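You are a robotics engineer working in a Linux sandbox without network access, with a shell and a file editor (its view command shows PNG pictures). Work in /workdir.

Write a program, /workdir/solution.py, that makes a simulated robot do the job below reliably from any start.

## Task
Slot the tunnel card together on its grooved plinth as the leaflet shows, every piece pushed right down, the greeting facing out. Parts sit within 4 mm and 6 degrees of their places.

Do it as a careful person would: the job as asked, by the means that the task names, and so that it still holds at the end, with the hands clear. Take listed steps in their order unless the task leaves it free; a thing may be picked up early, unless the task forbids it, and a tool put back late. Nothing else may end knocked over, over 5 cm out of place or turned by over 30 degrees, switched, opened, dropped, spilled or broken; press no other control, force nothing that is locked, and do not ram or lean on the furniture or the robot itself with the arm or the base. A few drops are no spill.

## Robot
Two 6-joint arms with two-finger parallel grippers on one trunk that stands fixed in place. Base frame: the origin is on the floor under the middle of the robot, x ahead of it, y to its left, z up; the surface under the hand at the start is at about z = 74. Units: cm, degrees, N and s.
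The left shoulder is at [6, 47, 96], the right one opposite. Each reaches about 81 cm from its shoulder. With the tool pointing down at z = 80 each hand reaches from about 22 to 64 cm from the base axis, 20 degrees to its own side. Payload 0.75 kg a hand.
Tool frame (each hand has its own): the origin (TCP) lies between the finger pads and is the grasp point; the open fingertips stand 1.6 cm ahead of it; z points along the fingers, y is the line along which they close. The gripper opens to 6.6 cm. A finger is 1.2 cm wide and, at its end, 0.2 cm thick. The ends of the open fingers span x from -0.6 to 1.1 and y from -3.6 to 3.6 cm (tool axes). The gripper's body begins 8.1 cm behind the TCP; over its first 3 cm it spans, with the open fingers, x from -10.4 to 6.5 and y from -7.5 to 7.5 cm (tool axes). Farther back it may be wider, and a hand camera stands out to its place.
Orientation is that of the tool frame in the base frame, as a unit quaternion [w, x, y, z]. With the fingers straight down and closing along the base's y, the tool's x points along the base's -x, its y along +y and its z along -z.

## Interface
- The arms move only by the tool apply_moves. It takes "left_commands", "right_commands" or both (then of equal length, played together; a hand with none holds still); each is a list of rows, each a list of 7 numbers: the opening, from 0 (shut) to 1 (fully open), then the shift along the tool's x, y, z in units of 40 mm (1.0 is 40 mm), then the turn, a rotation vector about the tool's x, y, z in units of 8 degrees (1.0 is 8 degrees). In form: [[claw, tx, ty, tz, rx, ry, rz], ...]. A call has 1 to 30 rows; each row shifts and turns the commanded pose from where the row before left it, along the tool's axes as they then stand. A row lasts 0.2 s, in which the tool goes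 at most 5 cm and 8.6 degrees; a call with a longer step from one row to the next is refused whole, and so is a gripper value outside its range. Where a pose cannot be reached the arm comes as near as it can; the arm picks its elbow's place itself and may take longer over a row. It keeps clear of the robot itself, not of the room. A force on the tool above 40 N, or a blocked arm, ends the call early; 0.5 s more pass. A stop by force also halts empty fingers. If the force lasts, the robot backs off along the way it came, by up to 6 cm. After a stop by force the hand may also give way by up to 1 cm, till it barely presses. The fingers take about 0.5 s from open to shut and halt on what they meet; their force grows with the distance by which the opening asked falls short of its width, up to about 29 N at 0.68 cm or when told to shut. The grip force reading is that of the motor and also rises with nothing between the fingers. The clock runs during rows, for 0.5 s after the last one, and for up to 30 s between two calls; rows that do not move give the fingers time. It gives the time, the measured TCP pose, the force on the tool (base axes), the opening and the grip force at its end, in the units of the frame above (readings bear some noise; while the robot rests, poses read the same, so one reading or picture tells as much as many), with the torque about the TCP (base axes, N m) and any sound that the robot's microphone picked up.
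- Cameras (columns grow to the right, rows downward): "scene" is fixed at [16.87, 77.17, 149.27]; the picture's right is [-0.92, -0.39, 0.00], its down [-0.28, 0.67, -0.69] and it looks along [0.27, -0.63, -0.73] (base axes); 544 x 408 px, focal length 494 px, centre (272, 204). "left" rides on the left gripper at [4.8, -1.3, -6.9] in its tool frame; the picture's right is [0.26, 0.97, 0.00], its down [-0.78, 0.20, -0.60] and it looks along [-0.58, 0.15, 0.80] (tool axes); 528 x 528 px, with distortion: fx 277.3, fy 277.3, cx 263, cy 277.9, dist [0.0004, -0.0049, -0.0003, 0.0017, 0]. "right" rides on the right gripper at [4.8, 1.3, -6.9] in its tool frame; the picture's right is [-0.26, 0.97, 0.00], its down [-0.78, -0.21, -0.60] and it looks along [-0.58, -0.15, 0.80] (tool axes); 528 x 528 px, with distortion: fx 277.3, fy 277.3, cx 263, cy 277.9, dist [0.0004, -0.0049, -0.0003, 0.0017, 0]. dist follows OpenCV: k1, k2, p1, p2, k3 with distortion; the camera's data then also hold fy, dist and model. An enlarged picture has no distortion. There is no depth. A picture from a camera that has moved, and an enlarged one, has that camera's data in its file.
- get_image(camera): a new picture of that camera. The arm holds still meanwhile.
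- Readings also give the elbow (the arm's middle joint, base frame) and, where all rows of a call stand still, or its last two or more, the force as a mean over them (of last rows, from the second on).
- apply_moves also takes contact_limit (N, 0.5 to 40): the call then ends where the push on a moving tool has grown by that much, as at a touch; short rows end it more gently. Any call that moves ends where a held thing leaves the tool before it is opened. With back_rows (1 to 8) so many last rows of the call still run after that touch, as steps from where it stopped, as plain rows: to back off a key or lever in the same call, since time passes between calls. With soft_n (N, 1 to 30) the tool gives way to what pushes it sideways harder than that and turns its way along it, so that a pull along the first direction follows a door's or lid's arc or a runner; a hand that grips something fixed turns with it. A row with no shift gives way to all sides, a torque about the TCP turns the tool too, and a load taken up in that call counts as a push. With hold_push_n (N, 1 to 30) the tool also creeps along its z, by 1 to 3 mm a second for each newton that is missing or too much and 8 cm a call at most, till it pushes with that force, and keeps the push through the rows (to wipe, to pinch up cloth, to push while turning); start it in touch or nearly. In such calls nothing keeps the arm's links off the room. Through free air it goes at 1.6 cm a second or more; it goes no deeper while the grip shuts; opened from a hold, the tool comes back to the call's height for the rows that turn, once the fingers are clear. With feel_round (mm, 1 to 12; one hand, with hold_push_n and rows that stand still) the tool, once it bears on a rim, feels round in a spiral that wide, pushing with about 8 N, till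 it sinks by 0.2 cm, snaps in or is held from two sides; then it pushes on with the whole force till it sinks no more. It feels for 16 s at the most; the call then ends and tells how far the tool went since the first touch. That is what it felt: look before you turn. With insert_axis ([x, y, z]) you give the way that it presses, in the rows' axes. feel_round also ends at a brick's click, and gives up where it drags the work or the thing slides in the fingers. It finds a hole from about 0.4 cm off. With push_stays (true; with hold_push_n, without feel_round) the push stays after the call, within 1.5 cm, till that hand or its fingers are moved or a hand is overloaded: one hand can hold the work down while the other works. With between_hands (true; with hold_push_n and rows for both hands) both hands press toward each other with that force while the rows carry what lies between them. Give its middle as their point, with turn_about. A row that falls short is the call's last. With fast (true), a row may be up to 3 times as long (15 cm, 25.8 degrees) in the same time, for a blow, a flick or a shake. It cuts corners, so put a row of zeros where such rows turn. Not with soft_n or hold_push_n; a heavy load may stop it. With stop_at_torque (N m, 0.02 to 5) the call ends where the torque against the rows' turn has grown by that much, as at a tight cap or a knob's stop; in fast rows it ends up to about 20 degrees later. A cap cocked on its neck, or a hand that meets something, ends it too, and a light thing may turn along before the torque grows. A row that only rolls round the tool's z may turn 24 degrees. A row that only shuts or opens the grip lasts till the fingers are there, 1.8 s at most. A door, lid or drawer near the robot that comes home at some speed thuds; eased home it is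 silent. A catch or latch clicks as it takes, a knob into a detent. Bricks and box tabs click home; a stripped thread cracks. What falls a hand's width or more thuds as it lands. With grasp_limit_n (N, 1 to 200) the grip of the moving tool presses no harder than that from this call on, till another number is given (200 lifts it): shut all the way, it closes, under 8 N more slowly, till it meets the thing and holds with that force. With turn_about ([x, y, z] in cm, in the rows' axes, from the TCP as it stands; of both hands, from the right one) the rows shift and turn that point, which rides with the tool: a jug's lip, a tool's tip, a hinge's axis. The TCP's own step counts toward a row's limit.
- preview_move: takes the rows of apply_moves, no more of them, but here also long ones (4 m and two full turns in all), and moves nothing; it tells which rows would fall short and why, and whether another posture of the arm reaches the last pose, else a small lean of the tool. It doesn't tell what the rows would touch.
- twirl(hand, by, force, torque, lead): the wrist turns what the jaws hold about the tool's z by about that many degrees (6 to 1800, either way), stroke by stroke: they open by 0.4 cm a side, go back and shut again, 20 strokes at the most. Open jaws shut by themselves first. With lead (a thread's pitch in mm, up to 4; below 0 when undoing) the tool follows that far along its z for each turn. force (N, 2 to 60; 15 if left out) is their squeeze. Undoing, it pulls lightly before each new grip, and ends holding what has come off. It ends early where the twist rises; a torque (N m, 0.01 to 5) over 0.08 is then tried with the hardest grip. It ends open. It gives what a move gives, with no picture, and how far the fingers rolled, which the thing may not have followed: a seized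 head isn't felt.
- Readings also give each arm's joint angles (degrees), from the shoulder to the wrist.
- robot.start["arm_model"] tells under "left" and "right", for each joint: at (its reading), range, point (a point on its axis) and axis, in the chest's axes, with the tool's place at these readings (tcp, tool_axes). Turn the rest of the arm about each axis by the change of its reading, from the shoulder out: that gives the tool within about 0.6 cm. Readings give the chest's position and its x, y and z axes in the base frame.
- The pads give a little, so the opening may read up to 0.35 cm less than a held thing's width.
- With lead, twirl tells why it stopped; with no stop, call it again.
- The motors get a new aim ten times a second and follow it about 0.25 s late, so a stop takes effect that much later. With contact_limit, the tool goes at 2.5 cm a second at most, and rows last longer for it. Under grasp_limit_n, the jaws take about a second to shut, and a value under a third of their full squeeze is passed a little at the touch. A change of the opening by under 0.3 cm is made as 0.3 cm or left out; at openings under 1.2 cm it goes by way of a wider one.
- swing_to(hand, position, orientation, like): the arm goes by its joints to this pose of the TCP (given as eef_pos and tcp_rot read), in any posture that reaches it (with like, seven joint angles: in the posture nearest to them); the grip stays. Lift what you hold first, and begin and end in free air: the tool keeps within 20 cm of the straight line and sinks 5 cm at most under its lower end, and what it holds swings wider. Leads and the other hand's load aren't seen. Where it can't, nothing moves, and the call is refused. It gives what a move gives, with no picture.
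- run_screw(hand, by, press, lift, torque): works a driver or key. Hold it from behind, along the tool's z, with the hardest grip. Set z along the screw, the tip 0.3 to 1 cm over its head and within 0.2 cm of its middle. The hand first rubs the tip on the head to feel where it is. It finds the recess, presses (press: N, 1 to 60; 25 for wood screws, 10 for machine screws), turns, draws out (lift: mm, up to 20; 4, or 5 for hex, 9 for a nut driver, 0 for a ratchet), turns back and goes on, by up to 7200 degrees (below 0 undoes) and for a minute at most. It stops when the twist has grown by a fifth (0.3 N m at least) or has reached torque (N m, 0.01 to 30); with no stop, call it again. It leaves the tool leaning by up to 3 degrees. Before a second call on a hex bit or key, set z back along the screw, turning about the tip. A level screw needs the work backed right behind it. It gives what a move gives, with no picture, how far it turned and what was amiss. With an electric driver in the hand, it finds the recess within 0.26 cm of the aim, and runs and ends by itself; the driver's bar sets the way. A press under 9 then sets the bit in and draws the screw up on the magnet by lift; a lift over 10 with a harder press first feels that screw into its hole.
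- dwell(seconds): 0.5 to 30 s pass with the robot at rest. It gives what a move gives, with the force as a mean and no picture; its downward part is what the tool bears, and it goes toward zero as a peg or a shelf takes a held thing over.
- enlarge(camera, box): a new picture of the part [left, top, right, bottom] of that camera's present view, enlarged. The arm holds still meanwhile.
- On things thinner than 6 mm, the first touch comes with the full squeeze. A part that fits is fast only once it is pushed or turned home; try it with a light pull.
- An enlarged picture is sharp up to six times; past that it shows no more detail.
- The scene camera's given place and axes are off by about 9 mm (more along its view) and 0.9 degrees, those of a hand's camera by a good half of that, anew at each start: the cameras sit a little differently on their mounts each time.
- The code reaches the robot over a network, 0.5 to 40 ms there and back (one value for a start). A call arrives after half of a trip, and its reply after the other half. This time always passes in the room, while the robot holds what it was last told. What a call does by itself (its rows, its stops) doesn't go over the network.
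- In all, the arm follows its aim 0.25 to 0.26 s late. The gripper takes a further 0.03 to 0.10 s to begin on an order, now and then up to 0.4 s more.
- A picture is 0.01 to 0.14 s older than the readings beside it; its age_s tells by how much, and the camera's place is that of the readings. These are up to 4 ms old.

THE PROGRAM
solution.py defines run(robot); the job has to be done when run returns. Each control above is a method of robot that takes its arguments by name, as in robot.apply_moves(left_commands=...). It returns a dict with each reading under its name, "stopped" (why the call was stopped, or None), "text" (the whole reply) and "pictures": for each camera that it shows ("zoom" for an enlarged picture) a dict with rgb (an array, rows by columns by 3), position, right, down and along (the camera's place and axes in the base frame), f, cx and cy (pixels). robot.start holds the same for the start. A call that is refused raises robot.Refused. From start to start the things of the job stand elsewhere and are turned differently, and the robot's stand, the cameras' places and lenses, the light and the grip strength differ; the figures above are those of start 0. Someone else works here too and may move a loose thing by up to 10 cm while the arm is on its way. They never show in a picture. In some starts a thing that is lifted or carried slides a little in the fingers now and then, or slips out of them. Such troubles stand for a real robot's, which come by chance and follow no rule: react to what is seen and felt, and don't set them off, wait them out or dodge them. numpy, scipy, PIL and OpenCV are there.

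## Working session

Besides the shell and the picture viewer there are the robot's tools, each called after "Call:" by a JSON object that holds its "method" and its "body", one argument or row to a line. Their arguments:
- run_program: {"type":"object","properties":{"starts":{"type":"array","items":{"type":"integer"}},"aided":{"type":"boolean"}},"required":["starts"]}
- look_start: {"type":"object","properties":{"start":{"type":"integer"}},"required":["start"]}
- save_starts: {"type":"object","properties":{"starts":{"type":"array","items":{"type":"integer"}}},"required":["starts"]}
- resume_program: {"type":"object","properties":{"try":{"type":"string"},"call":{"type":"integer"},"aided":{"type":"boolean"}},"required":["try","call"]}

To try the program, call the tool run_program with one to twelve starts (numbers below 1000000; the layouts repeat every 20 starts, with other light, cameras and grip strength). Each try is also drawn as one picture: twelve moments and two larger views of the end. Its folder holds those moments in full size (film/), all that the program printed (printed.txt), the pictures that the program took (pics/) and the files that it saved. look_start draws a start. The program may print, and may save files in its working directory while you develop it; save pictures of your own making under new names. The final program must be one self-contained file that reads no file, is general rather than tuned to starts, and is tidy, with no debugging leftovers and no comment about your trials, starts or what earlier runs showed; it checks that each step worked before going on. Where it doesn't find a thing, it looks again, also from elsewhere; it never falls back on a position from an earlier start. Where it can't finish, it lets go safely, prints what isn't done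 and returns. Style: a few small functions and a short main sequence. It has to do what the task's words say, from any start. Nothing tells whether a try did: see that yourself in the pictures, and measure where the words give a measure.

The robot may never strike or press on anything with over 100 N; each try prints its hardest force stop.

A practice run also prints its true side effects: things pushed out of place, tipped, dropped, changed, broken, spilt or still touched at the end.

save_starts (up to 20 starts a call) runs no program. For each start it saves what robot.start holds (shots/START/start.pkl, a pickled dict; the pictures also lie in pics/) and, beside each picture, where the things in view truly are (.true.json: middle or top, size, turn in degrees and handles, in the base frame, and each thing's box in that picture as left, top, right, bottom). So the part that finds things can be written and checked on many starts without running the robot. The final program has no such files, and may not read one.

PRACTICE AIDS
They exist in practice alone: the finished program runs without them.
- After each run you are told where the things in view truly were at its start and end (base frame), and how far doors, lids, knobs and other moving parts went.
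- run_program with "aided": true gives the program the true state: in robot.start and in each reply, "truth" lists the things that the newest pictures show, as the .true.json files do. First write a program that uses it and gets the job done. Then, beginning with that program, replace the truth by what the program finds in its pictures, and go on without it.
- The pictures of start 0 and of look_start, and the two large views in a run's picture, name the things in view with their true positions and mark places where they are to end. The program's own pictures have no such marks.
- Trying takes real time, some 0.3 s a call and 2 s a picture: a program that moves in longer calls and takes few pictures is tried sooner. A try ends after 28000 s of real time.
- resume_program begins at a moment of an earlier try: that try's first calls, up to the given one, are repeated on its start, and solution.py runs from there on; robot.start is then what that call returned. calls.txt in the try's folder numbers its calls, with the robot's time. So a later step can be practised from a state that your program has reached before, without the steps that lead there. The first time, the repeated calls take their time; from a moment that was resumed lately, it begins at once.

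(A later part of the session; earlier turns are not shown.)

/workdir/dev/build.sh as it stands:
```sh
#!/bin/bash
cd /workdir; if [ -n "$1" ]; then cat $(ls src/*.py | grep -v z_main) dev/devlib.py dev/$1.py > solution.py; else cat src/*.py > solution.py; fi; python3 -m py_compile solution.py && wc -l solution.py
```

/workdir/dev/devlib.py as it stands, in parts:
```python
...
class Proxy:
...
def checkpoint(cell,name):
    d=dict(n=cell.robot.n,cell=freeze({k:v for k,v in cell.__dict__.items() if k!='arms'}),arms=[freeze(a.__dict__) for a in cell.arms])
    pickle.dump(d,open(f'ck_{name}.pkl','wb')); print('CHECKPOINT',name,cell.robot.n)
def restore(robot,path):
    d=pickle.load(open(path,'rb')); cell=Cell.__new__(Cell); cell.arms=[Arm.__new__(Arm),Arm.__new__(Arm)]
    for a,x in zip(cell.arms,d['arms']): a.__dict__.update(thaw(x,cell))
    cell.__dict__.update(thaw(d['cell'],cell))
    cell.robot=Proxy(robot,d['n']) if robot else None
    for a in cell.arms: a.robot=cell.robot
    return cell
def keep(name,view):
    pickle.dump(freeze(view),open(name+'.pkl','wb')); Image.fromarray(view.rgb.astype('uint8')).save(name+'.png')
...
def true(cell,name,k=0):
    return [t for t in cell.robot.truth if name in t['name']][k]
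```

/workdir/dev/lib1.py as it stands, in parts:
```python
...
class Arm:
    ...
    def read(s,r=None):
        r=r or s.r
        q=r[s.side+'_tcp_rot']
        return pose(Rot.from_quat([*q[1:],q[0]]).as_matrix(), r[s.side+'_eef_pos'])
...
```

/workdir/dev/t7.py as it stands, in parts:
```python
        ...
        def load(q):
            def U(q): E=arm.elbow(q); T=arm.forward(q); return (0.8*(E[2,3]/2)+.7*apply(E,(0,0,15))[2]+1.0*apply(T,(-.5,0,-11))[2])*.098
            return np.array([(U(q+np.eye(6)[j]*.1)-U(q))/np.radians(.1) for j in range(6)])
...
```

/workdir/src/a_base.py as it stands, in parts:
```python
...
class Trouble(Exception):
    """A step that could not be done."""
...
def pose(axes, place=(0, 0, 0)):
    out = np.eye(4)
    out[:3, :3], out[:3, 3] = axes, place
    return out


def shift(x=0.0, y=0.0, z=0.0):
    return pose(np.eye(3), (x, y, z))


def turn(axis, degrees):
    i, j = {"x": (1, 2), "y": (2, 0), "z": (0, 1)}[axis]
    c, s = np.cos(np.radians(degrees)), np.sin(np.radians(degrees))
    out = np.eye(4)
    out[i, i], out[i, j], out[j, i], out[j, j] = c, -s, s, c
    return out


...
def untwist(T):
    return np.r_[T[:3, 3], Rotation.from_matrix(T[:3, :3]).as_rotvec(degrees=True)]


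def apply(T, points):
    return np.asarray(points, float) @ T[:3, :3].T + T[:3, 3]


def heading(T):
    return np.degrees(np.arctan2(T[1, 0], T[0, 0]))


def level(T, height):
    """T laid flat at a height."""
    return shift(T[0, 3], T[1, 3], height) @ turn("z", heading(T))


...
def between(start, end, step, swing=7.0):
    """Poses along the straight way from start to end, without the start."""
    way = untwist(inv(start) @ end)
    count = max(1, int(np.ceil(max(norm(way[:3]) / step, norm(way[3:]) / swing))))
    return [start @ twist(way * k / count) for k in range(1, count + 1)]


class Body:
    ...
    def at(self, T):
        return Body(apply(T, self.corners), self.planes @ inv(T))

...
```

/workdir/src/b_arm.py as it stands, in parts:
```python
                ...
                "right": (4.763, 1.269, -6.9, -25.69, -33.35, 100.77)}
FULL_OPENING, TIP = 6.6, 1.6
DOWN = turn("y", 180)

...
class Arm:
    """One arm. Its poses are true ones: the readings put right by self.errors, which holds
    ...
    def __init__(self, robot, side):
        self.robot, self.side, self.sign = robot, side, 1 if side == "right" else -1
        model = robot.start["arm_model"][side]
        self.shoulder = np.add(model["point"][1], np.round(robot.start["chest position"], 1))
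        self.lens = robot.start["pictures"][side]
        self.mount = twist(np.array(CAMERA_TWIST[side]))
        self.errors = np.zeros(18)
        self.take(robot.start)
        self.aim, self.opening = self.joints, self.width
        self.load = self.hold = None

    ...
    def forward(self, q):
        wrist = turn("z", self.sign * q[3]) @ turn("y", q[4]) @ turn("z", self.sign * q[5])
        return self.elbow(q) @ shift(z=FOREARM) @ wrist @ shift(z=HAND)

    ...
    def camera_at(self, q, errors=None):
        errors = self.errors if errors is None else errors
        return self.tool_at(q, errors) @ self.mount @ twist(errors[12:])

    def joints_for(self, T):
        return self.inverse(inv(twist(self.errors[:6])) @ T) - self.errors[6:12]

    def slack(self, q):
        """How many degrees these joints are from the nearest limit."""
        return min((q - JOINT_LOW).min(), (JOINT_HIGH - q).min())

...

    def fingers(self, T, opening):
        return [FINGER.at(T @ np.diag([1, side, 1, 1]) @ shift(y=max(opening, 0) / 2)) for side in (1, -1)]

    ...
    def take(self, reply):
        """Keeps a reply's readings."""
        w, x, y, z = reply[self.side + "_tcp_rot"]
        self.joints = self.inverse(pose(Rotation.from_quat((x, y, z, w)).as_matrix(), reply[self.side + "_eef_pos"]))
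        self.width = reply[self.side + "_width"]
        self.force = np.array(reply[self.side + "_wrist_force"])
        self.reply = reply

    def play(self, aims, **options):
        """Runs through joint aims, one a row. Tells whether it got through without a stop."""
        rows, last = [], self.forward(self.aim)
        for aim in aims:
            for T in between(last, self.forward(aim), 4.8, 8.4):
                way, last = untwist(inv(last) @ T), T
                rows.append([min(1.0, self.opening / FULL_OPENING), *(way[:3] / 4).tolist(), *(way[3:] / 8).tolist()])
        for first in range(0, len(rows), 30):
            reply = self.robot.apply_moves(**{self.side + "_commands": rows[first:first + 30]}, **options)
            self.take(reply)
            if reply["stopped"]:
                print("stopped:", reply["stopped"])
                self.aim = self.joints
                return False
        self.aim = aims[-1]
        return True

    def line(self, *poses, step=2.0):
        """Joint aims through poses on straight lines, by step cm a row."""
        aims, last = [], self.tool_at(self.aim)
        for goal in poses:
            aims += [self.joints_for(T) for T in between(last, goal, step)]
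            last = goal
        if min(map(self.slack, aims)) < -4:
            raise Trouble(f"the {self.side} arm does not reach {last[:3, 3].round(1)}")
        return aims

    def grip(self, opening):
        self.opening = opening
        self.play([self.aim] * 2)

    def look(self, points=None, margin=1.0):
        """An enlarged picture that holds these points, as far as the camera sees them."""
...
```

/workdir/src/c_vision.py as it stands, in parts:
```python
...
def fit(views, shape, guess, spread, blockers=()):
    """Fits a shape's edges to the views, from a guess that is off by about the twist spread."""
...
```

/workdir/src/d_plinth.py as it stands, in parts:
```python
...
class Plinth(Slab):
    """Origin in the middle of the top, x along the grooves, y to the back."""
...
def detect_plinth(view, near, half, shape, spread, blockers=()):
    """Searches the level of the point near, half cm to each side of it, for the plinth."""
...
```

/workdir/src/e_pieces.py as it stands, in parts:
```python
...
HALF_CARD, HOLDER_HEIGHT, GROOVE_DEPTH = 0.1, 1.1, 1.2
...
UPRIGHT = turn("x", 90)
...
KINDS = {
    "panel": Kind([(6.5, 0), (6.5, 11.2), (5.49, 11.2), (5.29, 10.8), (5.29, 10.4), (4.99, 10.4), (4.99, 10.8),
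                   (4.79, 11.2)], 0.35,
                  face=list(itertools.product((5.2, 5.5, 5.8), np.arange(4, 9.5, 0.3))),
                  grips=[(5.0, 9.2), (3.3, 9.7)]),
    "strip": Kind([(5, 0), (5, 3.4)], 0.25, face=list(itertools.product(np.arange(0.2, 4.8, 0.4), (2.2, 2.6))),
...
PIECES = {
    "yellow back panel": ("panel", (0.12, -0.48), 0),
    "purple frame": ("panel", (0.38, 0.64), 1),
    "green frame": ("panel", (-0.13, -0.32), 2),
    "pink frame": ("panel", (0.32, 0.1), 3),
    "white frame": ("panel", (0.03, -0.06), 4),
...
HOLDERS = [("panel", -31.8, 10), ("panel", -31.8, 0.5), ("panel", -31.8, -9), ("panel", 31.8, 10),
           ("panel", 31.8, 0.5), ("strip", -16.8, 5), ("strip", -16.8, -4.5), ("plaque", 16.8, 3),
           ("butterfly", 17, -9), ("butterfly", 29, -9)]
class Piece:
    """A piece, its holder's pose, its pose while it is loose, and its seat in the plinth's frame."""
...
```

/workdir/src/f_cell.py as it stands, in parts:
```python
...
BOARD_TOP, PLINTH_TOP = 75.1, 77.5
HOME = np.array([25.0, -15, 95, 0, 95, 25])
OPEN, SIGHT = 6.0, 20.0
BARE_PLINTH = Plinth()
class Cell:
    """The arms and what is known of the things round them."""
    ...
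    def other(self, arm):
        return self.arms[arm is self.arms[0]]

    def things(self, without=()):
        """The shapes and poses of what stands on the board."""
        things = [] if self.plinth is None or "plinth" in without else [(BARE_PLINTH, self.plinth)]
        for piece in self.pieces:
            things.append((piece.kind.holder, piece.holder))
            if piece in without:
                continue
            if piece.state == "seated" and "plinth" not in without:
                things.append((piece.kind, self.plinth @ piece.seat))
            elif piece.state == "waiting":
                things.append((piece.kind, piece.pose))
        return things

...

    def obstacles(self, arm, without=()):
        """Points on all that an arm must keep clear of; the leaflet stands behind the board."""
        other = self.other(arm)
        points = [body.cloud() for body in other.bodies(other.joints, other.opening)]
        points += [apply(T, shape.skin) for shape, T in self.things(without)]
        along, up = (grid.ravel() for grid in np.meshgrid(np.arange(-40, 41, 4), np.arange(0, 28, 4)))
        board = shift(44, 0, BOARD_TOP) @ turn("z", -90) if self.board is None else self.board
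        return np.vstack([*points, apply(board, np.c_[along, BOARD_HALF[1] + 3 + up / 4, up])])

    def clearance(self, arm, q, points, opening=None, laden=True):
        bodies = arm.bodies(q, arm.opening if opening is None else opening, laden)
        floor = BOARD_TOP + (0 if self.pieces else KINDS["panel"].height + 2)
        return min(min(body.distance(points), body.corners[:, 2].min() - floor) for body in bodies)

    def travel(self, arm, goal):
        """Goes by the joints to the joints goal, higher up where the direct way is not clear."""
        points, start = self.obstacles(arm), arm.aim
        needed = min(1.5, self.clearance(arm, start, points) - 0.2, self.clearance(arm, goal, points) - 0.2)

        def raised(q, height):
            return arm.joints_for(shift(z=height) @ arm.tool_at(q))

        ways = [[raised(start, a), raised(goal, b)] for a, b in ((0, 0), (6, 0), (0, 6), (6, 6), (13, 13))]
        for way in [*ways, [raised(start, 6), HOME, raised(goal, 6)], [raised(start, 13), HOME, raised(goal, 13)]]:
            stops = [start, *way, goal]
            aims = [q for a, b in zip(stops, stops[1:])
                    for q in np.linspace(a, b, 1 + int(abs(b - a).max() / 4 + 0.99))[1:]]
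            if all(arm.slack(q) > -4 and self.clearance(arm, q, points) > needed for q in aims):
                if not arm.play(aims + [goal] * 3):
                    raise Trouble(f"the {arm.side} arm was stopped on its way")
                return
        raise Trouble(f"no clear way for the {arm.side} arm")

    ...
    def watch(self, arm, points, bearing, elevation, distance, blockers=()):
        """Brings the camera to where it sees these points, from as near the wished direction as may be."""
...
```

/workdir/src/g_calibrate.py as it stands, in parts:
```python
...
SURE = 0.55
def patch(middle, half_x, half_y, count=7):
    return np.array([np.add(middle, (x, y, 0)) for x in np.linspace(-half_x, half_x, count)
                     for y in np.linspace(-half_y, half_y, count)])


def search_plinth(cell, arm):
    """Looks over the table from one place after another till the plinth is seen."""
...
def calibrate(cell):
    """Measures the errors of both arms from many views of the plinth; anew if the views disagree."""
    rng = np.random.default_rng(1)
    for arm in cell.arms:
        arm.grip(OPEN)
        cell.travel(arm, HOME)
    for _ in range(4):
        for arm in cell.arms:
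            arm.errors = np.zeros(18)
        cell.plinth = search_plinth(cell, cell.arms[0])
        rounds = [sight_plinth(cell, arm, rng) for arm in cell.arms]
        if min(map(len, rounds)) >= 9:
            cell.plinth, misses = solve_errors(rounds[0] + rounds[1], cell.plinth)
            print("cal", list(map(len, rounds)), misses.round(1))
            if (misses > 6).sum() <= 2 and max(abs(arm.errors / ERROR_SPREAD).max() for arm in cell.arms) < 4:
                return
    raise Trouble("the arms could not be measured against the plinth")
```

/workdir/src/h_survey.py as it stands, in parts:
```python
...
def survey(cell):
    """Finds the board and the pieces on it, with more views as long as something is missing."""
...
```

```bash
cd /workdir; python3 - <<'E'
s=open('/workdir/src/b_arm.py').read()
s=s.replace('''FULL_OPENING, TIP = 6.6, 1.6
''','''FRICTION = np.array([0.18, 1.0, 0.4, 0.25, 0.27, 0.18])
FULL_OPENING, TIP = 6.6, 1.6
''')
s=s.replace('''        self.aim, self.opening = self.joints, self.width
''','''        self.aim = self.command = self.joints
        self.opening, self.sag, self.sense = self.width, np.zeros(6), np.zeros(6)
''')
a=s.index("    def play("); b=s.index("    def line(")
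s=s[:a]+'''    def play(self, aims, **options):
        """Runs through joint aims, one a row, with a lead for the joints' sag and friction."""
        rows, last = [], self.forward(self.command)
        for aim in aims:
            self.sense = np.clip(self.sense + (aim - self.aim) / 0.06, -1, 1)
            self.aim, self.command = aim, aim + self.sag + FRICTION * self.sense
            for T in between(last, self.forward(self.command), 4.8, 8.4):
                way, last = untwist(inv(last) @ T), T
                rows.append([min(1.0, self.opening / FULL_OPENING), *(way[:3] / 4).tolist(), *(way[3:] / 8).tolist()])
        for first in range(0, len(rows), 30):
            reply = self.robot.apply_moves(**{self.side + "_commands": rows[first:first + 30]}, **options)
            self.take(reply)
            if reply["stopped"]:
                self.aim = self.command = self.joints
                raise Trouble(f"the {self.side} arm was stopped: {reply['stopped']}")

    def learn_sag(self):
        self.sag = self.sag + 0.4 * np.clip(self.aim - self.joints, -1, 1)

    def move(self, *poses, step=1.5, rest=0):
        aims = self.line(*poses, step=step)
        self.play(aims + aims[-1:] * rest)

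'''+s[b:]
s=s.replace("def line(self, *poses, step=2.0):","def line(self, *poses, step):")
open('/workdir/src/b_arm.py','w').write(s)
s=open('/workdir/src/f_cell.py').read()
s=s.replace('''                if not arm.play(aims + [goal] * 3):
                    raise Trouble(f"the {arm.side} arm was stopped on its way")
                return''','''                arm.play(aims + [goal] * 3)
                arm.learn_sag()
                return''')
open('/workdir/src/f_cell.py','w').write(s)
E
cat > src/i_push.py <<'E'


# ---------------------------------------------------------------- pushing the plinth round to face the robot

GYRATION, PUSH_HEIGHT = 10.6, PLINTH_TOP - 1.0


def list_pushes():
    """Pushes with a fingertip, as complex numbers in the plinth's frame: place, normal, force and length."""
    return np.array([(1j ** quarter * complex(across * Plinth.half[quarter % 2], -Plinth.half[1 - quarter % 2]),
                      1j ** (quarter + 1), 1j ** (quarter + 1) * np.exp(1j * slant), length)
                     for quarter, across, slant, length in itertools.product(
                         range(4), (-0.8, -0.4, 0, 0.4, 0.8), (-0.3, 0, 0.3), (0.8, 1.7, 3.2, 5.5))]).T


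def pushed(place, facing, pushes, share=1.0):
    """Where a share of each push takes a plinth that slides on its corners."""
    point, _, force, length = pushes
    angle = (point.conj() * force).imag / GYRATION ** 2 * length.real * share
    return place + facing * force * length * share * np.exp(0.5j * angle), facing * np.exp(1j * angle)


def rank_pushes(cell, goal):
    """The pushes that bring the plinth toward the goal, best first, each judged with the best one after it."""
    on_board, pushes = inv(cell.board) @ cell.plinth, list_pushes()
    posts = np.array([complex(x + k * KINDS[cut].foot, y) for cut, x, y in HOLDERS for k in (-1, -0.5, 0, 0.5, 1)])
    posts = posts[abs(posts.real) < 20]

    def cost(place, facing):
        finger = place + facing * (pushes[0] - pushes[1])
        total = 9 * np.clip(2.3 - abs(finger[..., None] - posts).min(-1), 0, None)
        for share in (0.5, 1.0):
            there, turned = pushed(place, facing, pushes, share)
            seen = (posts - there[..., None]) / turned[..., None]
            gap = np.maximum(abs(seen.real) - Plinth.half[0], abs(seen.imag) - Plinth.half[1]).min(-1)
            total = total + 3 * np.clip(1.1 - gap, 0, None) + 3 * np.clip(abs(there.imag + 1) - 6.5, 0, None)
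        return total, abs(np.angle(turned, deg=True)) / 4 + 0.7 * abs(there - goal), there, turned

    start = np.array(complex(*on_board[:2, 3])), np.exp(1j * np.radians(heading(on_board)))
    risk, rest, places, facings = cost(*start)
    later = np.add(*cost(places[:, None], facings[:, None])[:2]).min(1)
    return pushes.T[np.argsort(risk + 0.25 * rest + np.minimum(later + 0.5, rest))]


def push_poses(cell, push, tilt, bearing):
    """The tool's way for a push, with the hand leaning by tilt toward bearing; and the plinth's poses."""
    tool = turn("z", bearing + 180) @ turn("y", -tilt) @ DOWN @ shift(z=-TIP)
    tips = np.vstack([np.linspace(f.corners[:4], f.corners[4:8], 12).reshape(-1, 3) for f in Arm.fingers(tool, 0)])
    tips = tips[tips[:, 2] < PLINTH_TOP - PUSH_HEIGHT]
    way, plinths = [], []
    for share, gap in ((0, 1.0), (0, 0), (0.25, 0), (0.5, 0), (0.75, 0), (1, 0), (1, 0.8)):
        place, facing = pushed(0, 1, push, share)
        plinths.append(cell.plinth @ shift(place.real, place.imag) @ turn("z", np.angle(facing, deg=True)))
        normal = plinths[-1][:3, :3] @ (push[1].real, push[1].imag, 0)
        point = apply(plinths[-1], (push[0].real, push[0].imag, 0)) - normal * (gap + (tips @ normal).max())
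        if tool[:3, 2] @ normal < -0.25:
            return None
        way.append(shift(*point[:2], PUSH_HEIGHT) @ tool)
    return way, plinths


def plan_push(cell, goal):
    """The best push that an arm can make with room to spare: the arm and its way."""
    standing = [apply(inv(cell.plinth) @ T, shape.skin) for shape, T in cell.things() if shape in KINDS.values()
                and abs(apply(inv(cell.plinth), T[:3, 3])).max() < 8]
    standing = np.vstack([np.zeros((0, 3)), *standing])
    obstacles = {arm: cell.obstacles(arm, without=["plinth"]) for arm in cell.arms}
    for push in rank_pushes(cell, goal):
        for tilt, bearing in itertools.product((15, 30, 45, 55), range(60, 301, 30)):
            way, plinths = push_poses(cell, push, tilt, bearing) or ([], [])
            for arm in sorted(cell.arms, key=lambda a: a.sign * cell.plinth[1, 3]) if way else []:
                poses = [shift(z=5) @ way[0], *way, shift(z=5) @ way[-1]]
                if all(arm.slack(q := arm.joints_for(T)) > 4
                       and cell.clearance(arm, q, np.vstack([obstacles[arm], apply(P, standing)]), 0) > 0.8
                       for T, P in zip(poses, [plinths[0], *plinths, plinths[-1]])):
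                    return arm, poses, plinths[-1]
    raise Trouble("the plinth cannot be pushed")


def locate_plinth(cell, arm):
    """Measures the plinth's pose; searches the board for it if it is not where it was."""
    shape = Plinth([piece.groove for piece in cell.pieces if piece.state == "seated"])
    for bearing, elevation in ((15, 62), (-15, 50), (45, 70)):
        cell.watch(arm, patch(cell.plinth[:3, 3], 10, 10), bearing * arm.sign, elevation, 30)
        view = arm.look(apply(cell.plinth, shape.body.corners), 3.0)
        found = fit([view], shape, cell.plinth, (0.8, 0.8, 0.15, 0.3, 0.3, 4))
        found = fit([view], shape, found.pose, (0.2, 0.2, 0.15, 0.3, 0.3, 1))
        if found.least < SURE:
            found = detect_plinth(arm.look(), cell.plinth[:3, 3], 14, shape, (0.5, 0.5, 0.15, 0.3, 0.3, 2))
        if found.least > SURE:
            cell.plinth = level(found.pose, PLINTH_TOP)
            return
    cell.plinth = search_plinth(cell, arm)


def face_plinth(cell):
    """Pushes the plinth to the front of the board, between the arms, with its front to the robot."""
    goal = complex(np.clip(cell.board[1, 3], -2, 3.5), -5.5)
    for _ in range(45):
        on_board = inv(cell.board) @ cell.plinth
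        if abs(heading(on_board)) < 4 and abs(complex(*on_board[:2, 3]) - goal) < 1.5:
            return
        arm, poses, expected = plan_push(cell, goal)
        if abs(cell.other(arm).aim - HOME).max() > 1:
            cell.travel(cell.other(arm), HOME)
        arm.opening = 0
        cell.travel(arm, arm.joints_for(poses[0]))
        arm.move(poses[1])
        arm.move(*poses[2:], step=0.8)
        cell.plinth, arm.opening = expected, OPEN
        locate_plinth(cell, arm)
        print(arm.side[0], untwist(inv(cell.board) @ cell.plinth)[[0, 1, 5]], untwist(inv(expected) @ cell.plinth)[[0, 1, 5]])
    raise Trouble("the plinth would not face the robot")
E
python3 - <<'E'
s=open('/workdir/src/b_arm.py').read()
s=s.replace("    def fingers(self, T, opening):","    @staticmethod\n    def fingers(T, opening):")
open('/workdir/src/b_arm.py','w').write(s)
E
cat >> dev/off.py <<'E'
import json
def layout(s):
    class Rb: pass
    rb=Rb(); rb.start=pickle.load(open(f'/workdir/shots/{s}/start.pkl','rb')); T={}
    for f in glob.glob(f'/workdir/shots/{s}/pics/*.true.json'):
        for t in json.load(open(f))['things']: T[t['name']]=t
    cell=Cell(rb); b=T['grey project board']; p=T['grooved plinth']
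    cell.board=shift(*b['centre'])@turn('z',b['yaw']); cell.plinth=shift(*p['centre'][:2],77.5)@turn('z',p['yaw'])
    cell.pieces=[Piece(n,cell.board@shift(*HOLDERS[k][1:])) for n,k in zip(PIECES,(0,4,2,3,1,5,6,9,8,7))]
    for a in cell.arms: a.joints=a.aim=HOME
    return cell
E
cat > dev/t8.py <<'E'
exec(open('/workdir/dev/off.py').read())
rng=np.random.default_rng(0)
for s in range(20):
    cell=layout(s); goal = complex(np.clip(cell.board[1, 3], -2, 3.5), -5.5); t=time.time(); log=[]
    for k in range(40):
        B=inv(cell.board)@cell.plinth
        if abs(heading(B)) < 4 and abs(complex(*B[:2, 3]) - goal) < 1.5: break
        arm,poses,E=plan_push(cell,goal); cell.plinth=E@shift(*rng.normal(0,.3,2))@turn('z',rng.normal(0,1.5)); log.append(arm.side[0]+'%d'%heading(inv(cell.board)@cell.plinth))
    print(s,k,round(time.time()-t),' '.join(log))
E
timeout 550 python3 dev/t8.py
```

```text
0 9 1 l160 l137 l112 l89 l64 l41 l17 l9 l0
1 9 1 l-155 l-132 l-108 r-89 l-64 r-50 l-24 l-7 l0
2 2 0 l1 l0
3 6 1 l64 l40 l27 l5 l4 l2
4 3 0 l2 l-1 l1
5 8 1 l-143 l-120 r-95 l-74 l-49 l-33 l-10 l-3
6 2 0 l0 l1
7 6 1 l-74 l-51 l-36 l-23 l-6 l-1
8 7 3 l-58 l-35 l-24 l-25 l-20 r-5 l-2
9 2 0 l-1 l1
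10 5 1 l61 l35 l13 l0 l-2
11 4 1 l58 l37 l24 l1
12 6 1 l93 l78 l53 l29 l7 l0
13 7 1 r-84 l-62 l-39 l-26 r-20 r-7 l-1
14 1 0 l-1
15 6 1 l-84 l-64 l-43 l-19 l-6 l-1
16 1 0 r0
17 7 2 l113 l91 r66 l42 l23 r7 l-3
18 8 1 l143 l118 l95 l77 l52 l27 l5 l0
19 7 1 l99 l77 l54 l32 l8 l0 l0
```

```bash
cd /workdir; sed -i '/print(cut, seen.mean/d; /keep(f"survey/d' src/h_survey.py; sed -i 's/print("cal", list(map(len, rounds)), misses.round(1))/print("cal", list(map(len, rounds)), np.sort(misses)[-4:].round(1))/' src/g_calibrate.py; cat > dev/x1.py <<'E'
def run(robot):
    t=time.time()
    cell=Cell(Proxy(robot)); calibrate(cell)
    survey(cell); print([round((inv(cell.board)@p.holder)[0,3]) for p in cell.pieces],time.time()-t)
    checkpoint(cell,'survey')
    face_plinth(cell)
    for a in cell.arms: cell.travel(a,HOME); print(a.sag)
    checkpoint(cell,'faced')
E
dev/build.sh x1
```

```text
995 solution.py
```

Call:
{"method": "run_program", "body": {
  "starts": [0,9,13]
}}

```text
start 0: the program ran to its end; ended at 351 s after 125 calls; force stops 0; side effects: none; picture: runs/016_start0/film.png
truly, at the start (base frame, cm): grooved plinth middle [43.7, 11.2, 76.3], turned 87.0 degrees; yellow back panel middle [50.7, 45.0, 80.7], turned -90.0 degrees; purple frame middle [41.3, -18.6, 80.7], turned -90.0 degrees; green frame middle [31.4, 44.9, 80.7], turned -90.0 degrees; pink frame middle [50.8, -18.6, 80.7], turned -90.0 degrees; white frame middle [40.9, 45.0, 80.7], turned -90.0 degrees; slotted strip middle [45.8, 30.0, 76.8], turned -90.0 degrees; slotted strip middle [36.3, 30.0, 76.8], turned -90.0 degrees; orange card butterfly middle [32.0, -15.9, 78.1], turned -90.0 degrees; blue card butterfly middle [32.0, -3.9, 78.1], turned -90.0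 degrees; greeting plaque middle [44.0, -3.6, 76.9], turned -90.0 degrees; grey project board middle [40.9, 13.2, 75.1], turned -90.0 degrees
truly, at the end (base frame, cm): grooved plinth middle [35.0, 9.7, 76.3], turned -91.0 degrees; yellow back panel middle [50.7, 45.0, 80.7], turned -90.0 degrees; purple frame middle [41.2, -18.6, 80.7], turned -90.0 degrees; green frame middle [31.3, 44.9, 80.7], turned -90.0 degrees; pink frame middle [50.7, -18.6, 80.7], turned -90.0 degrees; white frame middle [40.8, 45.0, 80.7], turned -90.0 degrees; slotted strip middle [45.8, 30.0, 76.8], turned -90.0 degrees; slotted strip middle [36.3, 30.0, 76.8], turned -90.0 degrees; orange card butterfly middle [32.0, -15.9, 78.1], turned -90.0 degrees; blue card butterfly middle [32.0, -3.9, 78.1], turned -90.0 degrees; greeting plaque middle [44.0, -3.6, 76.9], turned -90.0 degrees; grey project board middle [40.9, 13.2, 75.1], turned -90.0 degrees
cal [13, 13] [2.6 3.4 3.6 3.7]
board [ 41.58  12.8   75.1   -0.    -0.   -90.4 ] 0.7168674698795181
[-32, 32, -32, 32, -32, -17, -17, 29, 17, 17] 85.03934216499329
CHECKPOINT survey 70
l [   1.32   -2.05 -159.09] [-0.33 -0.32  1.07]
l [   2.72   -6.36 -135.54] [-0.65 -0.75  0.18]
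l [  -0.33   -2.72 -115.42] [ 0.43  0.62 -3.24]
l [  2.75   1.86 -94.16] [ 0.11  0.23 -1.45]
l [  1.99  -2.88 -70.24] [-0.57  0.4   1.22]
l [  1.67   0.06 -56.7 ] [0.28 0.04 0.33]
l [  3.97  -4.25 -33.59] [-0.51  0.34  0.4 ]
l [ -0.52  -2.22 -14.06] [ 0.55 -0.15  2.7 ]
l [ 3.84 -4.45 -7.59] [-0.54  0.27 -0.16]
l [ 3.45 -5.67 -1.29] [ 0.22  0.37 -0.93]
[-0.14 -0.33  0.04 -0.29 -0.11 -0.21]
[ 0.41  0.37 -0.35 -0.54  0.09  0.1 ]
CHECKPOINT faced 125

start 9: the program ran to its end; ended at 214 s after 81 calls; force stops 0; side effects: none; picture: runs/016_start9/film.png
truly, at the start (base frame, cm): grooved plinth middle [38.0, 2.9, 76.3], turned -90.0 degrees; yellow back panel middle [47.0, 34.8, 80.7], turned -90.0 degrees; purple frame middle [37.3, -28.9, 80.7], turned -90.0 degrees; green frame middle [27.7, 34.7, 80.7], turned -90.0 degrees; pink frame middle [46.8, -28.8, 80.7], turned -90.0 degrees; white frame middle [37.2, 34.7, 80.7], turned -90.0 degrees; slotted strip middle [42.0, 19.7, 76.8], turned -90.0 degrees; slotted strip middle [32.5, 19.7, 76.8], turned -90.0 degrees; orange card butterfly middle [28.1, -26.1, 78.1], turned -90.0 degrees; blue card butterfly middle [28.0, -14.1, 78.1], turned -90.0 degrees; greeting plaque middle [40.0, -13.9, 76.9], turned -90.0 degrees; grey project board middle [37.0, 2.9, 75.1], turned -90.0 degrees; tunnel card leaflet middle [65.1, 3.2, 87.3], turned -85.0 degrees
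truly, at the end (base frame, cm): grooved plinth middle [31.9, 0.2, 76.3], turned -92.0 degrees; yellow back panel middle [47.0, 34.8, 80.7], turned -90.0 degrees; purple frame middle [37.3, -28.9, 80.7], turned -90.0 degrees; green frame middle [27.7, 34.7, 80.7], turned -90.0 degrees; pink frame middle [46.8, -28.8, 80.7], turned -90.0 degrees; white frame middle [37.1, 34.7, 80.7], turned -90.0 degrees; slotted strip middle [42.0, 19.7, 76.8], turned -90.0 degrees; slotted strip middle [32.5, 19.7, 76.8], turned -90.0 degrees; orange card butterfly middle [28.1, -26.1, 78.1], turned -90.0 degrees; blue card butterfly middle [28.0, -14.1, 78.1], turned -90.0 degrees; greeting plaque middle [40.0, -13.9, 76.9], turned -90.0 degrees
cal [13, 13] [1.2 1.3 1.3 1.6]
board [ 37.04   2.8   75.1   -0.    -0.   -90.38] 0.71671388101983
[-32, 32, -32, 32, -32, -17, -17, 29, 17, 17] 86.96179461479187
CHECKPOINT survey 69
l [ 0.56 -4.29  4.91] [0.59 0.06 4.94]
l [ 2.73 -4.96 -2.45] [-0.93  0.16 -1.87]
[ 0.25 -0.04 -0.56 -0.36  0.29  0.05]
[ 0.12 -0.    0.42 -0.17 -0.32 -0.1 ]
CHECKPOINT faced 81

start 13: the program ran to its end; ended at 365 s after 127 calls; force stops 0; side effects: none; picture: runs/016_start13/film.png
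truly, at the start (base frame, cm): grooved plinth middle [45.7, 2.8, 76.3], turned 161.0 degrees; yellow back panel middle [58.0, 35.3, 80.7], turned -90.0 degrees; purple frame middle [48.2, -28.3, 80.7], turned -90.0 degrees; green frame middle [38.7, 35.3, 80.7], turned -90.0 degrees; pink frame middle [57.7, -28.3, 80.7], turned -90.0 degrees; white frame middle [48.2, 35.3, 80.7], turned -90.0 degrees; slotted strip middle [53.0, 20.3, 76.8], turned -90.0 degrees; slotted strip middle [43.5, 20.3, 76.8], turned -90.0 degrees; orange card butterfly middle [39.0, -25.5, 78.1], turned -90.0 degrees; blue card butterfly middle [39.0, -13.5, 78.1], turned -90.0 degrees; greeting plaque middle [51.0, -13.3, 76.9], turned -90.0 degrees; grey project board middle [48.0, 3.5, 75.1], turned -90.0 degrees
truly, at the end (base frame, cm): grooved plinth middle [41.7, 0.5, 76.3], turned -88.0 degrees; yellow back panel middle [58.0, 35.3, 80.7], turned -90.0 degrees; purple frame middle [48.5, -28.3, 80.7], turned -90.0 degrees; green frame middle [39.0, 35.3, 80.7], turned -90.0 degrees; pink frame middle [58.0, -28.3, 80.7], turned -90.0 degrees; white frame middle [48.5, 35.3, 80.7], turned -90.0 degrees; slotted strip middle [53.0, 20.3, 76.8], turned -90.0 degrees; slotted strip middle [43.5, 20.3, 76.8], turned -90.0 degrees; orange card butterfly middle [39.0, -25.5, 78.1], turned -90.0 degrees; blue card butterfly middle [39.0, -13.5, 78.1], turned -90.0 degrees; greeting plaque middle [51.0, -13.3, 76.9], turned -90.0 degrees
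cal [13, 13] [1.7 1.9 2.  2.4]
board [ 47.7   3.6  75.1   0.    0.  -89.8] 0.7684331797235023
[-32, 32, -32, 32, -32, -17, -17, 29, 17, 17] 87.48692440986633
CHECKPOINT survey 71
r [   0.74    4.23 -109.25] [ -1.54  -2.2  -22.74]
l [  3.29   3.11 -95.69] [-0.43 -0.28 -0.03]
r [  0.54   3.72 -81.83] [0.32 0.29 0.27]
l [  3.7   -0.13 -67.7 ] [-0.75  0.66  4.69]
l [  5.36  -4.64 -44.6 ] [-0.47  0.61  0.39]
r [  1.46  -7.75 -21.06] [0.15 0.5  0.17]
r [ 1.98 -2.95 -0.53] [-0.6  -0.61  2.59]
l [ 2.87 -5.27  5.23] [-0.05  0.74  4.38]
r [ 2.98 -6.14  1.6 ] [-0.18 -0.11 -0.23]
[ 0.69  0.69 -0.59 -0.77  0.03  0.44]
[ 0.45 -0.   -0.56 -0.28  0.16  0.28]
CHECKPOINT faced 127
```

```bash
cd /workdir; cat > dev/t9.py <<'E'
exec(open('/workdir/dev/off.py').read())
def grasp(side,u,v,tilt):
    s,c=np.sin(np.radians(tilt)),np.cos(np.radians(tilt))
    return pose(np.array([(side*c,-s,0),(0,0,side),(-side*s,-c,0)]).T,(side*u,v,0))@shift(z=-TIP)
def check(cell,arm,piece,G,T,opening,up):
    pts=cell.obstacles(arm,without=[piece]); out=9
    for X in (T@G,T@G@shift(z=-3),shift(z=up)@T@G):
        q=arm.joints_for(X)
        if arm.slack(q)<4: return -9
        out=min(out,cell.clearance(arm,q,pts,opening))
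    return out
cands={'panel':[(5,v,t) for v in (3.5,5,7,9.2) for t in (35,45,55,65)],'strip':[(u,2,t) for u in (0,1.5,3.3) for t in (15,25,35,45,55)],'butterfly':[(u,v,t) for u,v in((.6,4.5),(1.1,4.9)) for t in (30,40,50,60,70)],'plaque':[(u,2.3,t) for u in (-1,0,1.2,2.4) for t in (10,20,30,40,50,60)]}
R={}
for s in range(20):
    cell=layout(s); cell.plinth=cell.board@shift(np.clip(cell.board[1,3],-2,3.5),-5.5,2.4)
    for p in cell.pieces:
        arm=cell.arms[(inv(cell.board)@p.holder)[0,3]>0]; cut=PIECES[p.name][0]
        row=[]
        for c in cands[cut]:
            G=grasp(arm.sign,*c); a=check(cell,arm,p,G,p.pose,1.4,3)
            if 'orange' in p.name: b=check(cell,cell.arms[0],p,grasp(-1,*c),cell.plinth@p.seat,.8,3)
            else: b=check(cell,arm,p,G,cell.plinth@p.seat,.8,3)
            row.append((a,b))
        R.setdefault(p.name,[]).append(row); p.state='seated'
for n,r in R.items():
    r=np.array(r); print(n); c=cands[PIECES[n][0]]
    print('  '+' | '.join(f"{c[k]} {np.median(r[:,k,0]):.1f} {np.median(r[:,k,1]):.1f} n{(r[:,k].min(1)>.25).sum()}" for k in range(len(c)) if (r[:,k].min(1)>.25).sum()>0))
    print('  best per layout',r.min(2).max(1).round(1))
E
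python3 dev/t9.py
```

```text
Traceback (most recent call last):
  File "/workdir/dev/t9.py", line 17, in <module>
    arm=cell.arms[(inv(cell.board)@p.holder)[0,3]>0]; cut=PIECES[p.name][0]
        ~~~~~~~~~^^^^^^^^^^^^^^^^^^^^^^^^^^^^^^^^^^^
TypeError: list indices must be integers or slices, not numpy.bool
```

```bash
cd /workdir; sed -i 's/cell.arms\[(inv(cell.board)@p.holder)\[0,3\]>0\]/cell.arms[int((inv(cell.board)@p.holder)[0,3]>0)]/' dev/t9.py; python3 dev/t9.py
```

```text
yellow back panel
  (5, 3.5, 35) 1.7 1.6 n20 | (5, 3.5, 45) 1.7 1.6 n20 | (5, 3.5, 55) 1.6 1.7 n19 | (5, 3.5, 65) 0.8 0.7 n15 | (5, 5, 35) 2.5 2.8 n20 | (5, 5, 45) 2.5 2.8 n20 | (5, 5, 55) 2.9 1.8 n20 | (5, 5, 65) 2.3 1.8 n17 | (5, 7, 35) 3.5 4.4 n20 | (5, 7, 45) 3.5 4.2 n20 | (5, 7, 55) 3.5 3.3 n20 | (5, 7, 65) 3.8 2.2 n19 | (5, 9.2, 35) 3.5 6.2 n20 | (5, 9.2, 45) 3.5 5.7 n20 | (5, 9.2, 55) 3.5 5.1 n20 | (5, 9.2, 65) 3.9 4.1 n19
  best per layout [3.9 3.9 3.9 3.9 3.9 3.9 3.9 3.9 3.9 3.9 3.9 3.5 3.9 3.9 3.5 3.9 3.5 3.9 3.9 3.9]
purple frame
  (5, 9.2, 65) 6.5 0.3 n20
  best per layout [0.3 0.3 0.3 0.3 0.3 0.3 0.3 0.3 0.3 0.3 0.3 0.3 0.3 0.3 0.3 0.3 0.3 0.3 0.3 0.3]
green frame
  (5, 9.2, 65) 6.5 0.3 n17
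  best per layout [0.3 0.3 0.2 0.3 0.3 0.3 0.3 0.3 0.3 0.2 0.3 0.3 0.3 0.3 0.2 0.3 0.3 0.3 0.3 0.3]
pink frame
  (5, 9.2, 65) 3.9 0.3 n20
  best per layout [0.3 0.3 0.3 0.3 0.3 0.3 0.3 0.3 0.3 0.3 0.3 0.3 0.3 0.3 0.3 0.3 0.3 0.3 0.3 0.3]
white frame
  (5, 9.2, 65) 6.5 0.3 n20
  best per layout [0.3 0.3 0.3 0.3 0.3 0.3 0.3 0.3 0.3 0.3 0.3 0.3 0.3 0.3 0.3 0.3 0.3 0.3 0.3 0.3]
left strip
  (0, 2, 15) 0.7 0.4 n20 | (0, 2, 25) 0.5 0.3 n20 | (0, 2, 35) 0.4 0.3 n20
  best per layout [0.4 0.4 0.4 0.4 0.4 0.4 0.4 0.4 0.4 0.4 0.4 0.4 0.4 0.4 0.4 0.4 0.4 0.4 0.4 0.4]
right strip
  (0, 2, 15) 0.7 0.4 n17 | (0, 2, 25) 0.5 0.3 n19 | (0, 2, 35) 0.4 0.3 n20
  best per layout [0.4 0.4 0.4 0.4 0.3 0.4 0.4 0.4 0.4 0.4 0.4 0.4 0.4 0.3 0.4 0.4 0.3 0.4 0.4 0.4]
orange butterfly
  (0.6, 4.5, 50) 2.4 0.3 n20 | (0.6, 4.5, 60) 2.5 0.5 n11 | (0.6, 4.5, 70) -9.0 -9.0 n3 | (1.1, 4.9, 40) 2.8 0.4 n20 | (1.1, 4.9, 50) 2.8 0.6 n20 | (1.1, 4.9, 60) 2.9 0.8 n11 | (1.1, 4.9, 70) -9.0 -9.0 n3
  best per layout [0.8 0.6 0.6 0.6 0.8 0.8 0.6 0.8 0.6 0.6 0.8 0.9 0.6 0.9 0.6 0.8 0.8 0.6 0.9 0.8]
blue butterfly
  (0.6, 4.5, 50) 2.4 0.3 n20 | (0.6, 4.5, 60) 1.3 0.5 n18 | (1.1, 4.9, 40) 2.8 0.4 n20 | (1.1, 4.9, 50) 2.7 0.6 n20 | (1.1, 4.9, 60) 1.6 0.8 n18 | (1.1, 4.9, 70) -4.4 0.9 n10
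  best per layout [0.8 0.8 0.8 0.8 0.8 0.8 0.8 0.8 0.8 0.6 0.8 0.8 0.8 0.8 0.6 0.8 0.8 0.8 0.8 0.8]
greeting plaque
  
  best per layout [-0.2 -0.2 -0.2 -0.8 -0.2 -0.2 -0.2 -0.8 -0.2 -0.2 -0.8 -0.8 -0.2 -0.2  0.1 -0.2  0.1 -0.2 -0.2 -0.2]
```

```bash
cd /workdir; cat > src/j_pick.py <<'E'


# ---------------------------------------------------------------- taking a piece

APPROACH, PICK_OPENING, RELEASE_OPENING = 3.0, 1.6, 0.75


def grasp(x, y, tilt, camera_side):
    """The tool in a piece's frame: fingertips at x, y, the hand leaning by tilt toward +x."""
    axes = np.array([(camera_side, 0, 0), (0, 0, camera_side), (0, -1, 0)], float).T
    return shift(x, y) @ turn("z", -tilt) @ pose(axes) @ shift(z=-TIP)


def rim(shape, T):
    return apply(T, shape.rim[::2, :3])


def locate_piece(cell, arm, piece):
    """Measures how a piece stands in its holder."""
    blockers = cell.blockers(arm, without=[piece.pose, piece.holder])
    for bearing, elevation in ((20, 50), (-20, 55), (45, 40)):
        outline = np.vstack([rim(piece.kind, piece.pose), rim(piece.kind.holder, piece.holder)])
        cell.watch(arm, outline, bearing * arm.sign, elevation, 20 + piece.kind.height / 2, blockers)
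        view = arm.look(outline)
        holder = fit([view], piece.kind.holder, piece.holder, (0.3, 0.3, 0.1, 0.3, 0.3, 0.6),
                     [*blockers, piece.kind.body.at(piece.pose)])
        found = fit([view], piece.kind, holder.pose @ UPRIGHT, (0.1, 0.05, 0.08, 2, 0.5, 0.2),
                    [*blockers, piece.kind.holder.body.at(holder.pose)])
        print(piece.name, round(holder.share, 2), round(found.share, 2), untwist(inv(piece.pose) @ found.pose))
        if holder.share > 0.5 and found.share > 0.5:
            piece.holder, piece.pose = level(holder.pose, holder.pose[2, 3]), found.pose
            return
    raise Trouble(f"the {piece.name} is not in its holder")


def home_in(arm, T, rest=1):
    """Moves to a pose near by and takes out what the joints' friction leaves."""
    arm.move(T, step=1.0, rest=rest)
    if norm(arm.tool[:3, 3] - T[:3, 3]) > 0.25:
        arm.sag = arm.sag + 0.7 * np.clip(arm.aim - arm.joints, -1, 1)
        arm.play([arm.aim])


def pick(cell, arm, piece, G):
    """Takes a piece out of its holder with the grasp G."""
    locate_piece(cell, arm, piece)
    T = piece.holder @ UPRIGHT @ shift(x=(inv(piece.holder) @ piece.pose)[0, 3]) @ G
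    arm.opening = PICK_OPENING
    cell.travel(arm, arm.joints_for(T @ shift(z=-APPROACH)))
    home_in(arm, T)
    print("at", untwist(inv(T) @ arm.tool), arm.width)
    arm.grip(0)
    print("shut", untwist(inv(T) @ arm.tool), arm.width, arm.reply[arm.side + "_finger_force"])
    hold = inv(arm.tool) @ piece.pose
    arm.load, arm.hold, piece.state = piece, inv(G), "held"
    arm.move(shift(z=HOLDER_HEIGHT + 1.5) @ T, step=0.5)
    print("up", untwist(inv(G) @ inv(hold)), arm.width, arm.force)
E
cat > dev/x4.py <<'E'
def run(robot):
    cell=restore(robot,'/workdir/runs/016_start9/ck_faced.pkl')
    arm,obs=cell.arms; p=cell.pieces[0]
    pick(cell,arm,p,grasp(-5.0,9.7,-45,-1))
    stage=cell.plinth@shift(0,-1.5,GROOVE_DEPTH+2.5)@p.seat
    cell.travel(arm,arm.joints_for(stage@inv(arm.hold)))
    pts=np.vstack([rim(p.kind,stage),rim(BARE_PLINTH,cell.plinth)])
    obs.opening=OPEN
    cell.watch(obs,pts,10,35,30,cell.blockers(obs,[cell.plinth]))
    print(obs.aim,obs.camera_at(obs.joints)[:3,3]-cell.plinth[:3,3])
    keep('obs',obs.look(pts)); keep('own',arm.look())
    print(true(cell,'yellow'), untwist(stage))
    checkpoint(cell,'stage')
E
dev/build.sh x4
```

```text
1057 solution.py
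```

Call:
{"method": "resume_program", "body": {
  "try": "016_start9",
  "call": 81,
  "aided": true
}}

```text
start 9: the program crashed; ended at 214 s after 0 calls; force stops 0; side effects: none; picture: runs/017_start9/film.png
truly, at the start (base frame, cm): grooved plinth middle [38.0, 2.9, 76.3], turned -90.0 degrees; yellow back panel middle [47.0, 34.8, 80.7], turned -90.0 degrees; purple frame middle [37.3, -28.9, 80.7], turned -90.0 degrees; green frame middle [27.7, 34.7, 80.7], turned -90.0 degrees; pink frame middle [46.8, -28.8, 80.7], turned -90.0 degrees; white frame middle [37.2, 34.7, 80.7], turned -90.0 degrees; slotted strip middle [42.0, 19.7, 76.8], turned -90.0 degrees; slotted strip middle [32.5, 19.7, 76.8], turned -90.0 degrees; orange card butterfly middle [28.1, -26.1, 78.1], turned -90.0 degrees; blue card butterfly middle [28.0, -14.1, 78.1], turned -90.0 degrees; greeting plaque middle [40.0, -13.9, 76.9], turned -90.0 degrees; grey project board middle [37.0, 2.9, 75.1], turned -90.0 degrees; tunnel card leaflet middle [65.1, 3.2, 87.3], turned -85.0 degrees
truly, at the end (base frame, cm): grooved plinth middle [31.9, 0.2, 76.3], turned -92.0 degrees; yellow back panel middle [47.0, 34.8, 80.7], turned -90.0 degrees; purple frame middle [37.3, -28.9, 80.7], turned -90.0 degrees; green frame middle [27.7, 34.7, 80.7], turned -90.0 degrees; pink frame middle [46.8, -28.8, 80.7], turned -90.0 degrees; white frame middle [37.1, 34.7, 80.7], turned -90.0 degrees; slotted strip middle [42.0, 19.7, 76.8], turned -90.0 degrees; slotted strip middle [32.5, 19.7, 76.8], turned -90.0 degrees; orange card butterfly middle [28.1, -26.1, 78.1], turned -90.0 degrees; blue card butterfly middle [28.0, -14.1, 78.1], turned -90.0 degrees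; greeting plaque middle [40.0, -13.9, 76.9], turned -90.0 degrees
Traceback (most recent call last):
  File "solution.py", line 1048, in run
    pick(cell,arm,p,grasp(-5.0,9.7,-45,-1))
    ~~~~^^^^^^^^^^^^^^^^^^^^^^^^^^^^^^^^^^^
  File "solution.py", line 980, in pick
    locate_piece(cell, arm, piece)
    ~~~~~~~~~~~~^^^^^^^^^^^^^^^^^^
  File "solution.py", line 954, in locate_piece
    blockers = cell.blockers(arm, without=[piece.pose, piece.holder])
  File "solution.py", line 584, in blockers
    return bodies + [shape.body.at(T) for shape, T in self.things(without) if not any(T is w for w in without)]
                                                      ~~~~~~~~~~~^^^^^^^^^
  File "solution.py", line 569, in things
    things = [] if self.plinth is None or "plinth" in without else [(BARE_PLINTH, self.plinth)]
                                          ^^^^^^^^^^^^^^^^^^^
ValueError: The truth value of an array with more than one element is ambiguous. Use a.any() or a.all()
```

```bash
cd /workdir; python3 - <<'E'
s=open('/workdir/src/f_cell.py').read()
a=s.index("    def things("); b=s.index("    def obstacles(")
s=s[:a]+'''    def seated(self):
        return [piece for piece in self.pieces if piece.state == "seated"]

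    def things(self, without=()):
        """The shapes and poses of what stands on the board, but for the ones named."""
        things = {} if self.plinth is None else {"plinth": (BARE_PLINTH, self.plinth)}
        for piece in self.pieces:
            things[piece.name + " holder"] = piece.kind.holder, piece.holder
            if piece.state != "held":
                things[piece.name] = piece.kind, self.plinth @ piece.seat if piece.state == "seated" else piece.pose
        return [thing for name, thing in things.items() if name not in without]

    def blockers(self, arm, without=()):
        """What may hide things from an arm's camera, besides its fingers."""
        other = self.other(arm)
        bodies = other.bodies(other.joints, other.width, laden=False)
        return bodies + [shape.body.at(T) for shape, T in self.things(without)]

'''+s[b:]
open('/workdir/src/f_cell.py','w').write(s)
s=open('/workdir/src/i_push.py').read()
a=s.index("    standing = [apply(inv"); b=s.index("    for push in rank_pushes")
s=s[:a]+'''    standing = np.vstack([np.zeros((0, 3)), *(apply(piece.seat, piece.kind.skin) for piece in cell.seated())])
    obstacles = {arm: cell.obstacles(arm, ["plinth", *(piece.name for piece in cell.seated())]) for arm in cell.arms}
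'''+s[b:]
s=s.replace('for piece in cell.pieces if piece.state == "seated"])','for piece in cell.seated()])')
open('/workdir/src/i_push.py','w').write(s)
E
sed -i 's/without=\[piece.pose, piece.holder\]/[piece.name, piece.name + " holder"]/' src/j_pick.py; sed -i 's/\[cell.plinth\])/["plinth"])/' dev/x4.py; sed -i 's/without=\[piece\]/without=[piece.name]/' dev/t9.py; dev/build.sh x4
```

```text
1054 solution.py
```

Call:
{"method": "resume_program", "body": {
  "try": "016_start9",
  "call": 81,
  "aided": true
}}

```text
start 9: the program ran to its end; ended at 241 s after 12 calls; force stops 0; side effects: layer back is still touched; picture: runs/018_start9/film.png
truly, at the start (base frame, cm): grooved plinth middle [38.0, 2.9, 76.3], turned -90.0 degrees; yellow back panel middle [47.0, 34.8, 80.7], turned -90.0 degrees; purple frame middle [37.3, -28.9, 80.7], turned -90.0 degrees; green frame middle [27.7, 34.7, 80.7], turned -90.0 degrees; pink frame middle [46.8, -28.8, 80.7], turned -90.0 degrees; white frame middle [37.2, 34.7, 80.7], turned -90.0 degrees; slotted strip middle [42.0, 19.7, 76.8], turned -90.0 degrees; slotted strip middle [32.5, 19.7, 76.8], turned -90.0 degrees; orange card butterfly middle [28.1, -26.1, 78.1], turned -90.0 degrees; blue card butterfly middle [28.0, -14.1, 78.1], turned -90.0 degrees; greeting plaque middle [40.0, -13.9, 76.9], turned -90.0 degrees; grey project board middle [37.0, 2.9, 75.1], turned -90.0 degrees; tunnel card leaflet middle [65.1, 3.2, 87.3], turned -85.0 degrees
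truly, at the end (base frame, cm): grooved plinth middle [31.9, 0.2, 76.3], turned -92.0 degrees; yellow back panel middle [36.4, 0.0, 86.2], turned -92.0 degrees; purple frame middle [37.3, -28.9, 80.7], turned -90.0 degrees; green frame middle [27.7, 34.7, 80.7], turned -90.0 degrees; pink frame middle [46.8, -28.8, 80.7], turned -90.0 degrees; white frame middle [37.1, 34.7, 80.7], turned -90.0 degrees; slotted strip middle [42.0, 19.7, 76.8], turned -90.0 degrees; slotted strip middle [32.5, 19.7, 76.8], turned -90.0 degrees; orange card butterfly middle [28.1, -26.1, 78.1], turned -90.0 degrees; blue card butterfly middle [28.0, -14.1, 78.1], turned -90.0 degrees; greeting plaque middle [40.0, -13.9, 76.9], turned -90.0 degrees; grey project board middle [37.0, 2.9, 75.1], turned -90.0 degrees; tunnel card leaflet middle [65.1, 3.2, 87.3], turned -85.0 degrees
yellow back panel 0.92 0.78 [-0.05 -0.04 -0.11 -0.3   0.06 -0.01]
at [ 0.05 -0.17  0.36  0.46 -0.19 -0.14] 1.63
shut [ 0.05 -0.15  0.36  0.44 -0.19  0.23] 0.13 25.1
up [ 0.06 -0.24  0.37  0.28 -0.2   0.48] 0.13 [-0.8 -0.7 -6.9]
[ 93.58  14.28  92.49 -40.33  72.19  80.02] [-24.62  -3.87  23.47]
{'name': 'yellow back panel', 'centre': [36.4, 0.0, 86.2], 'size': [13.0, 0.2, 11.2], 'yaw': -92.0, 'tilt': 1, 'foot_top_z': [80.6, 91.8]} [ 36.36  -0.11  80.    67.92 -71.36 -71.36]
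CHECKPOINT stage 93
```

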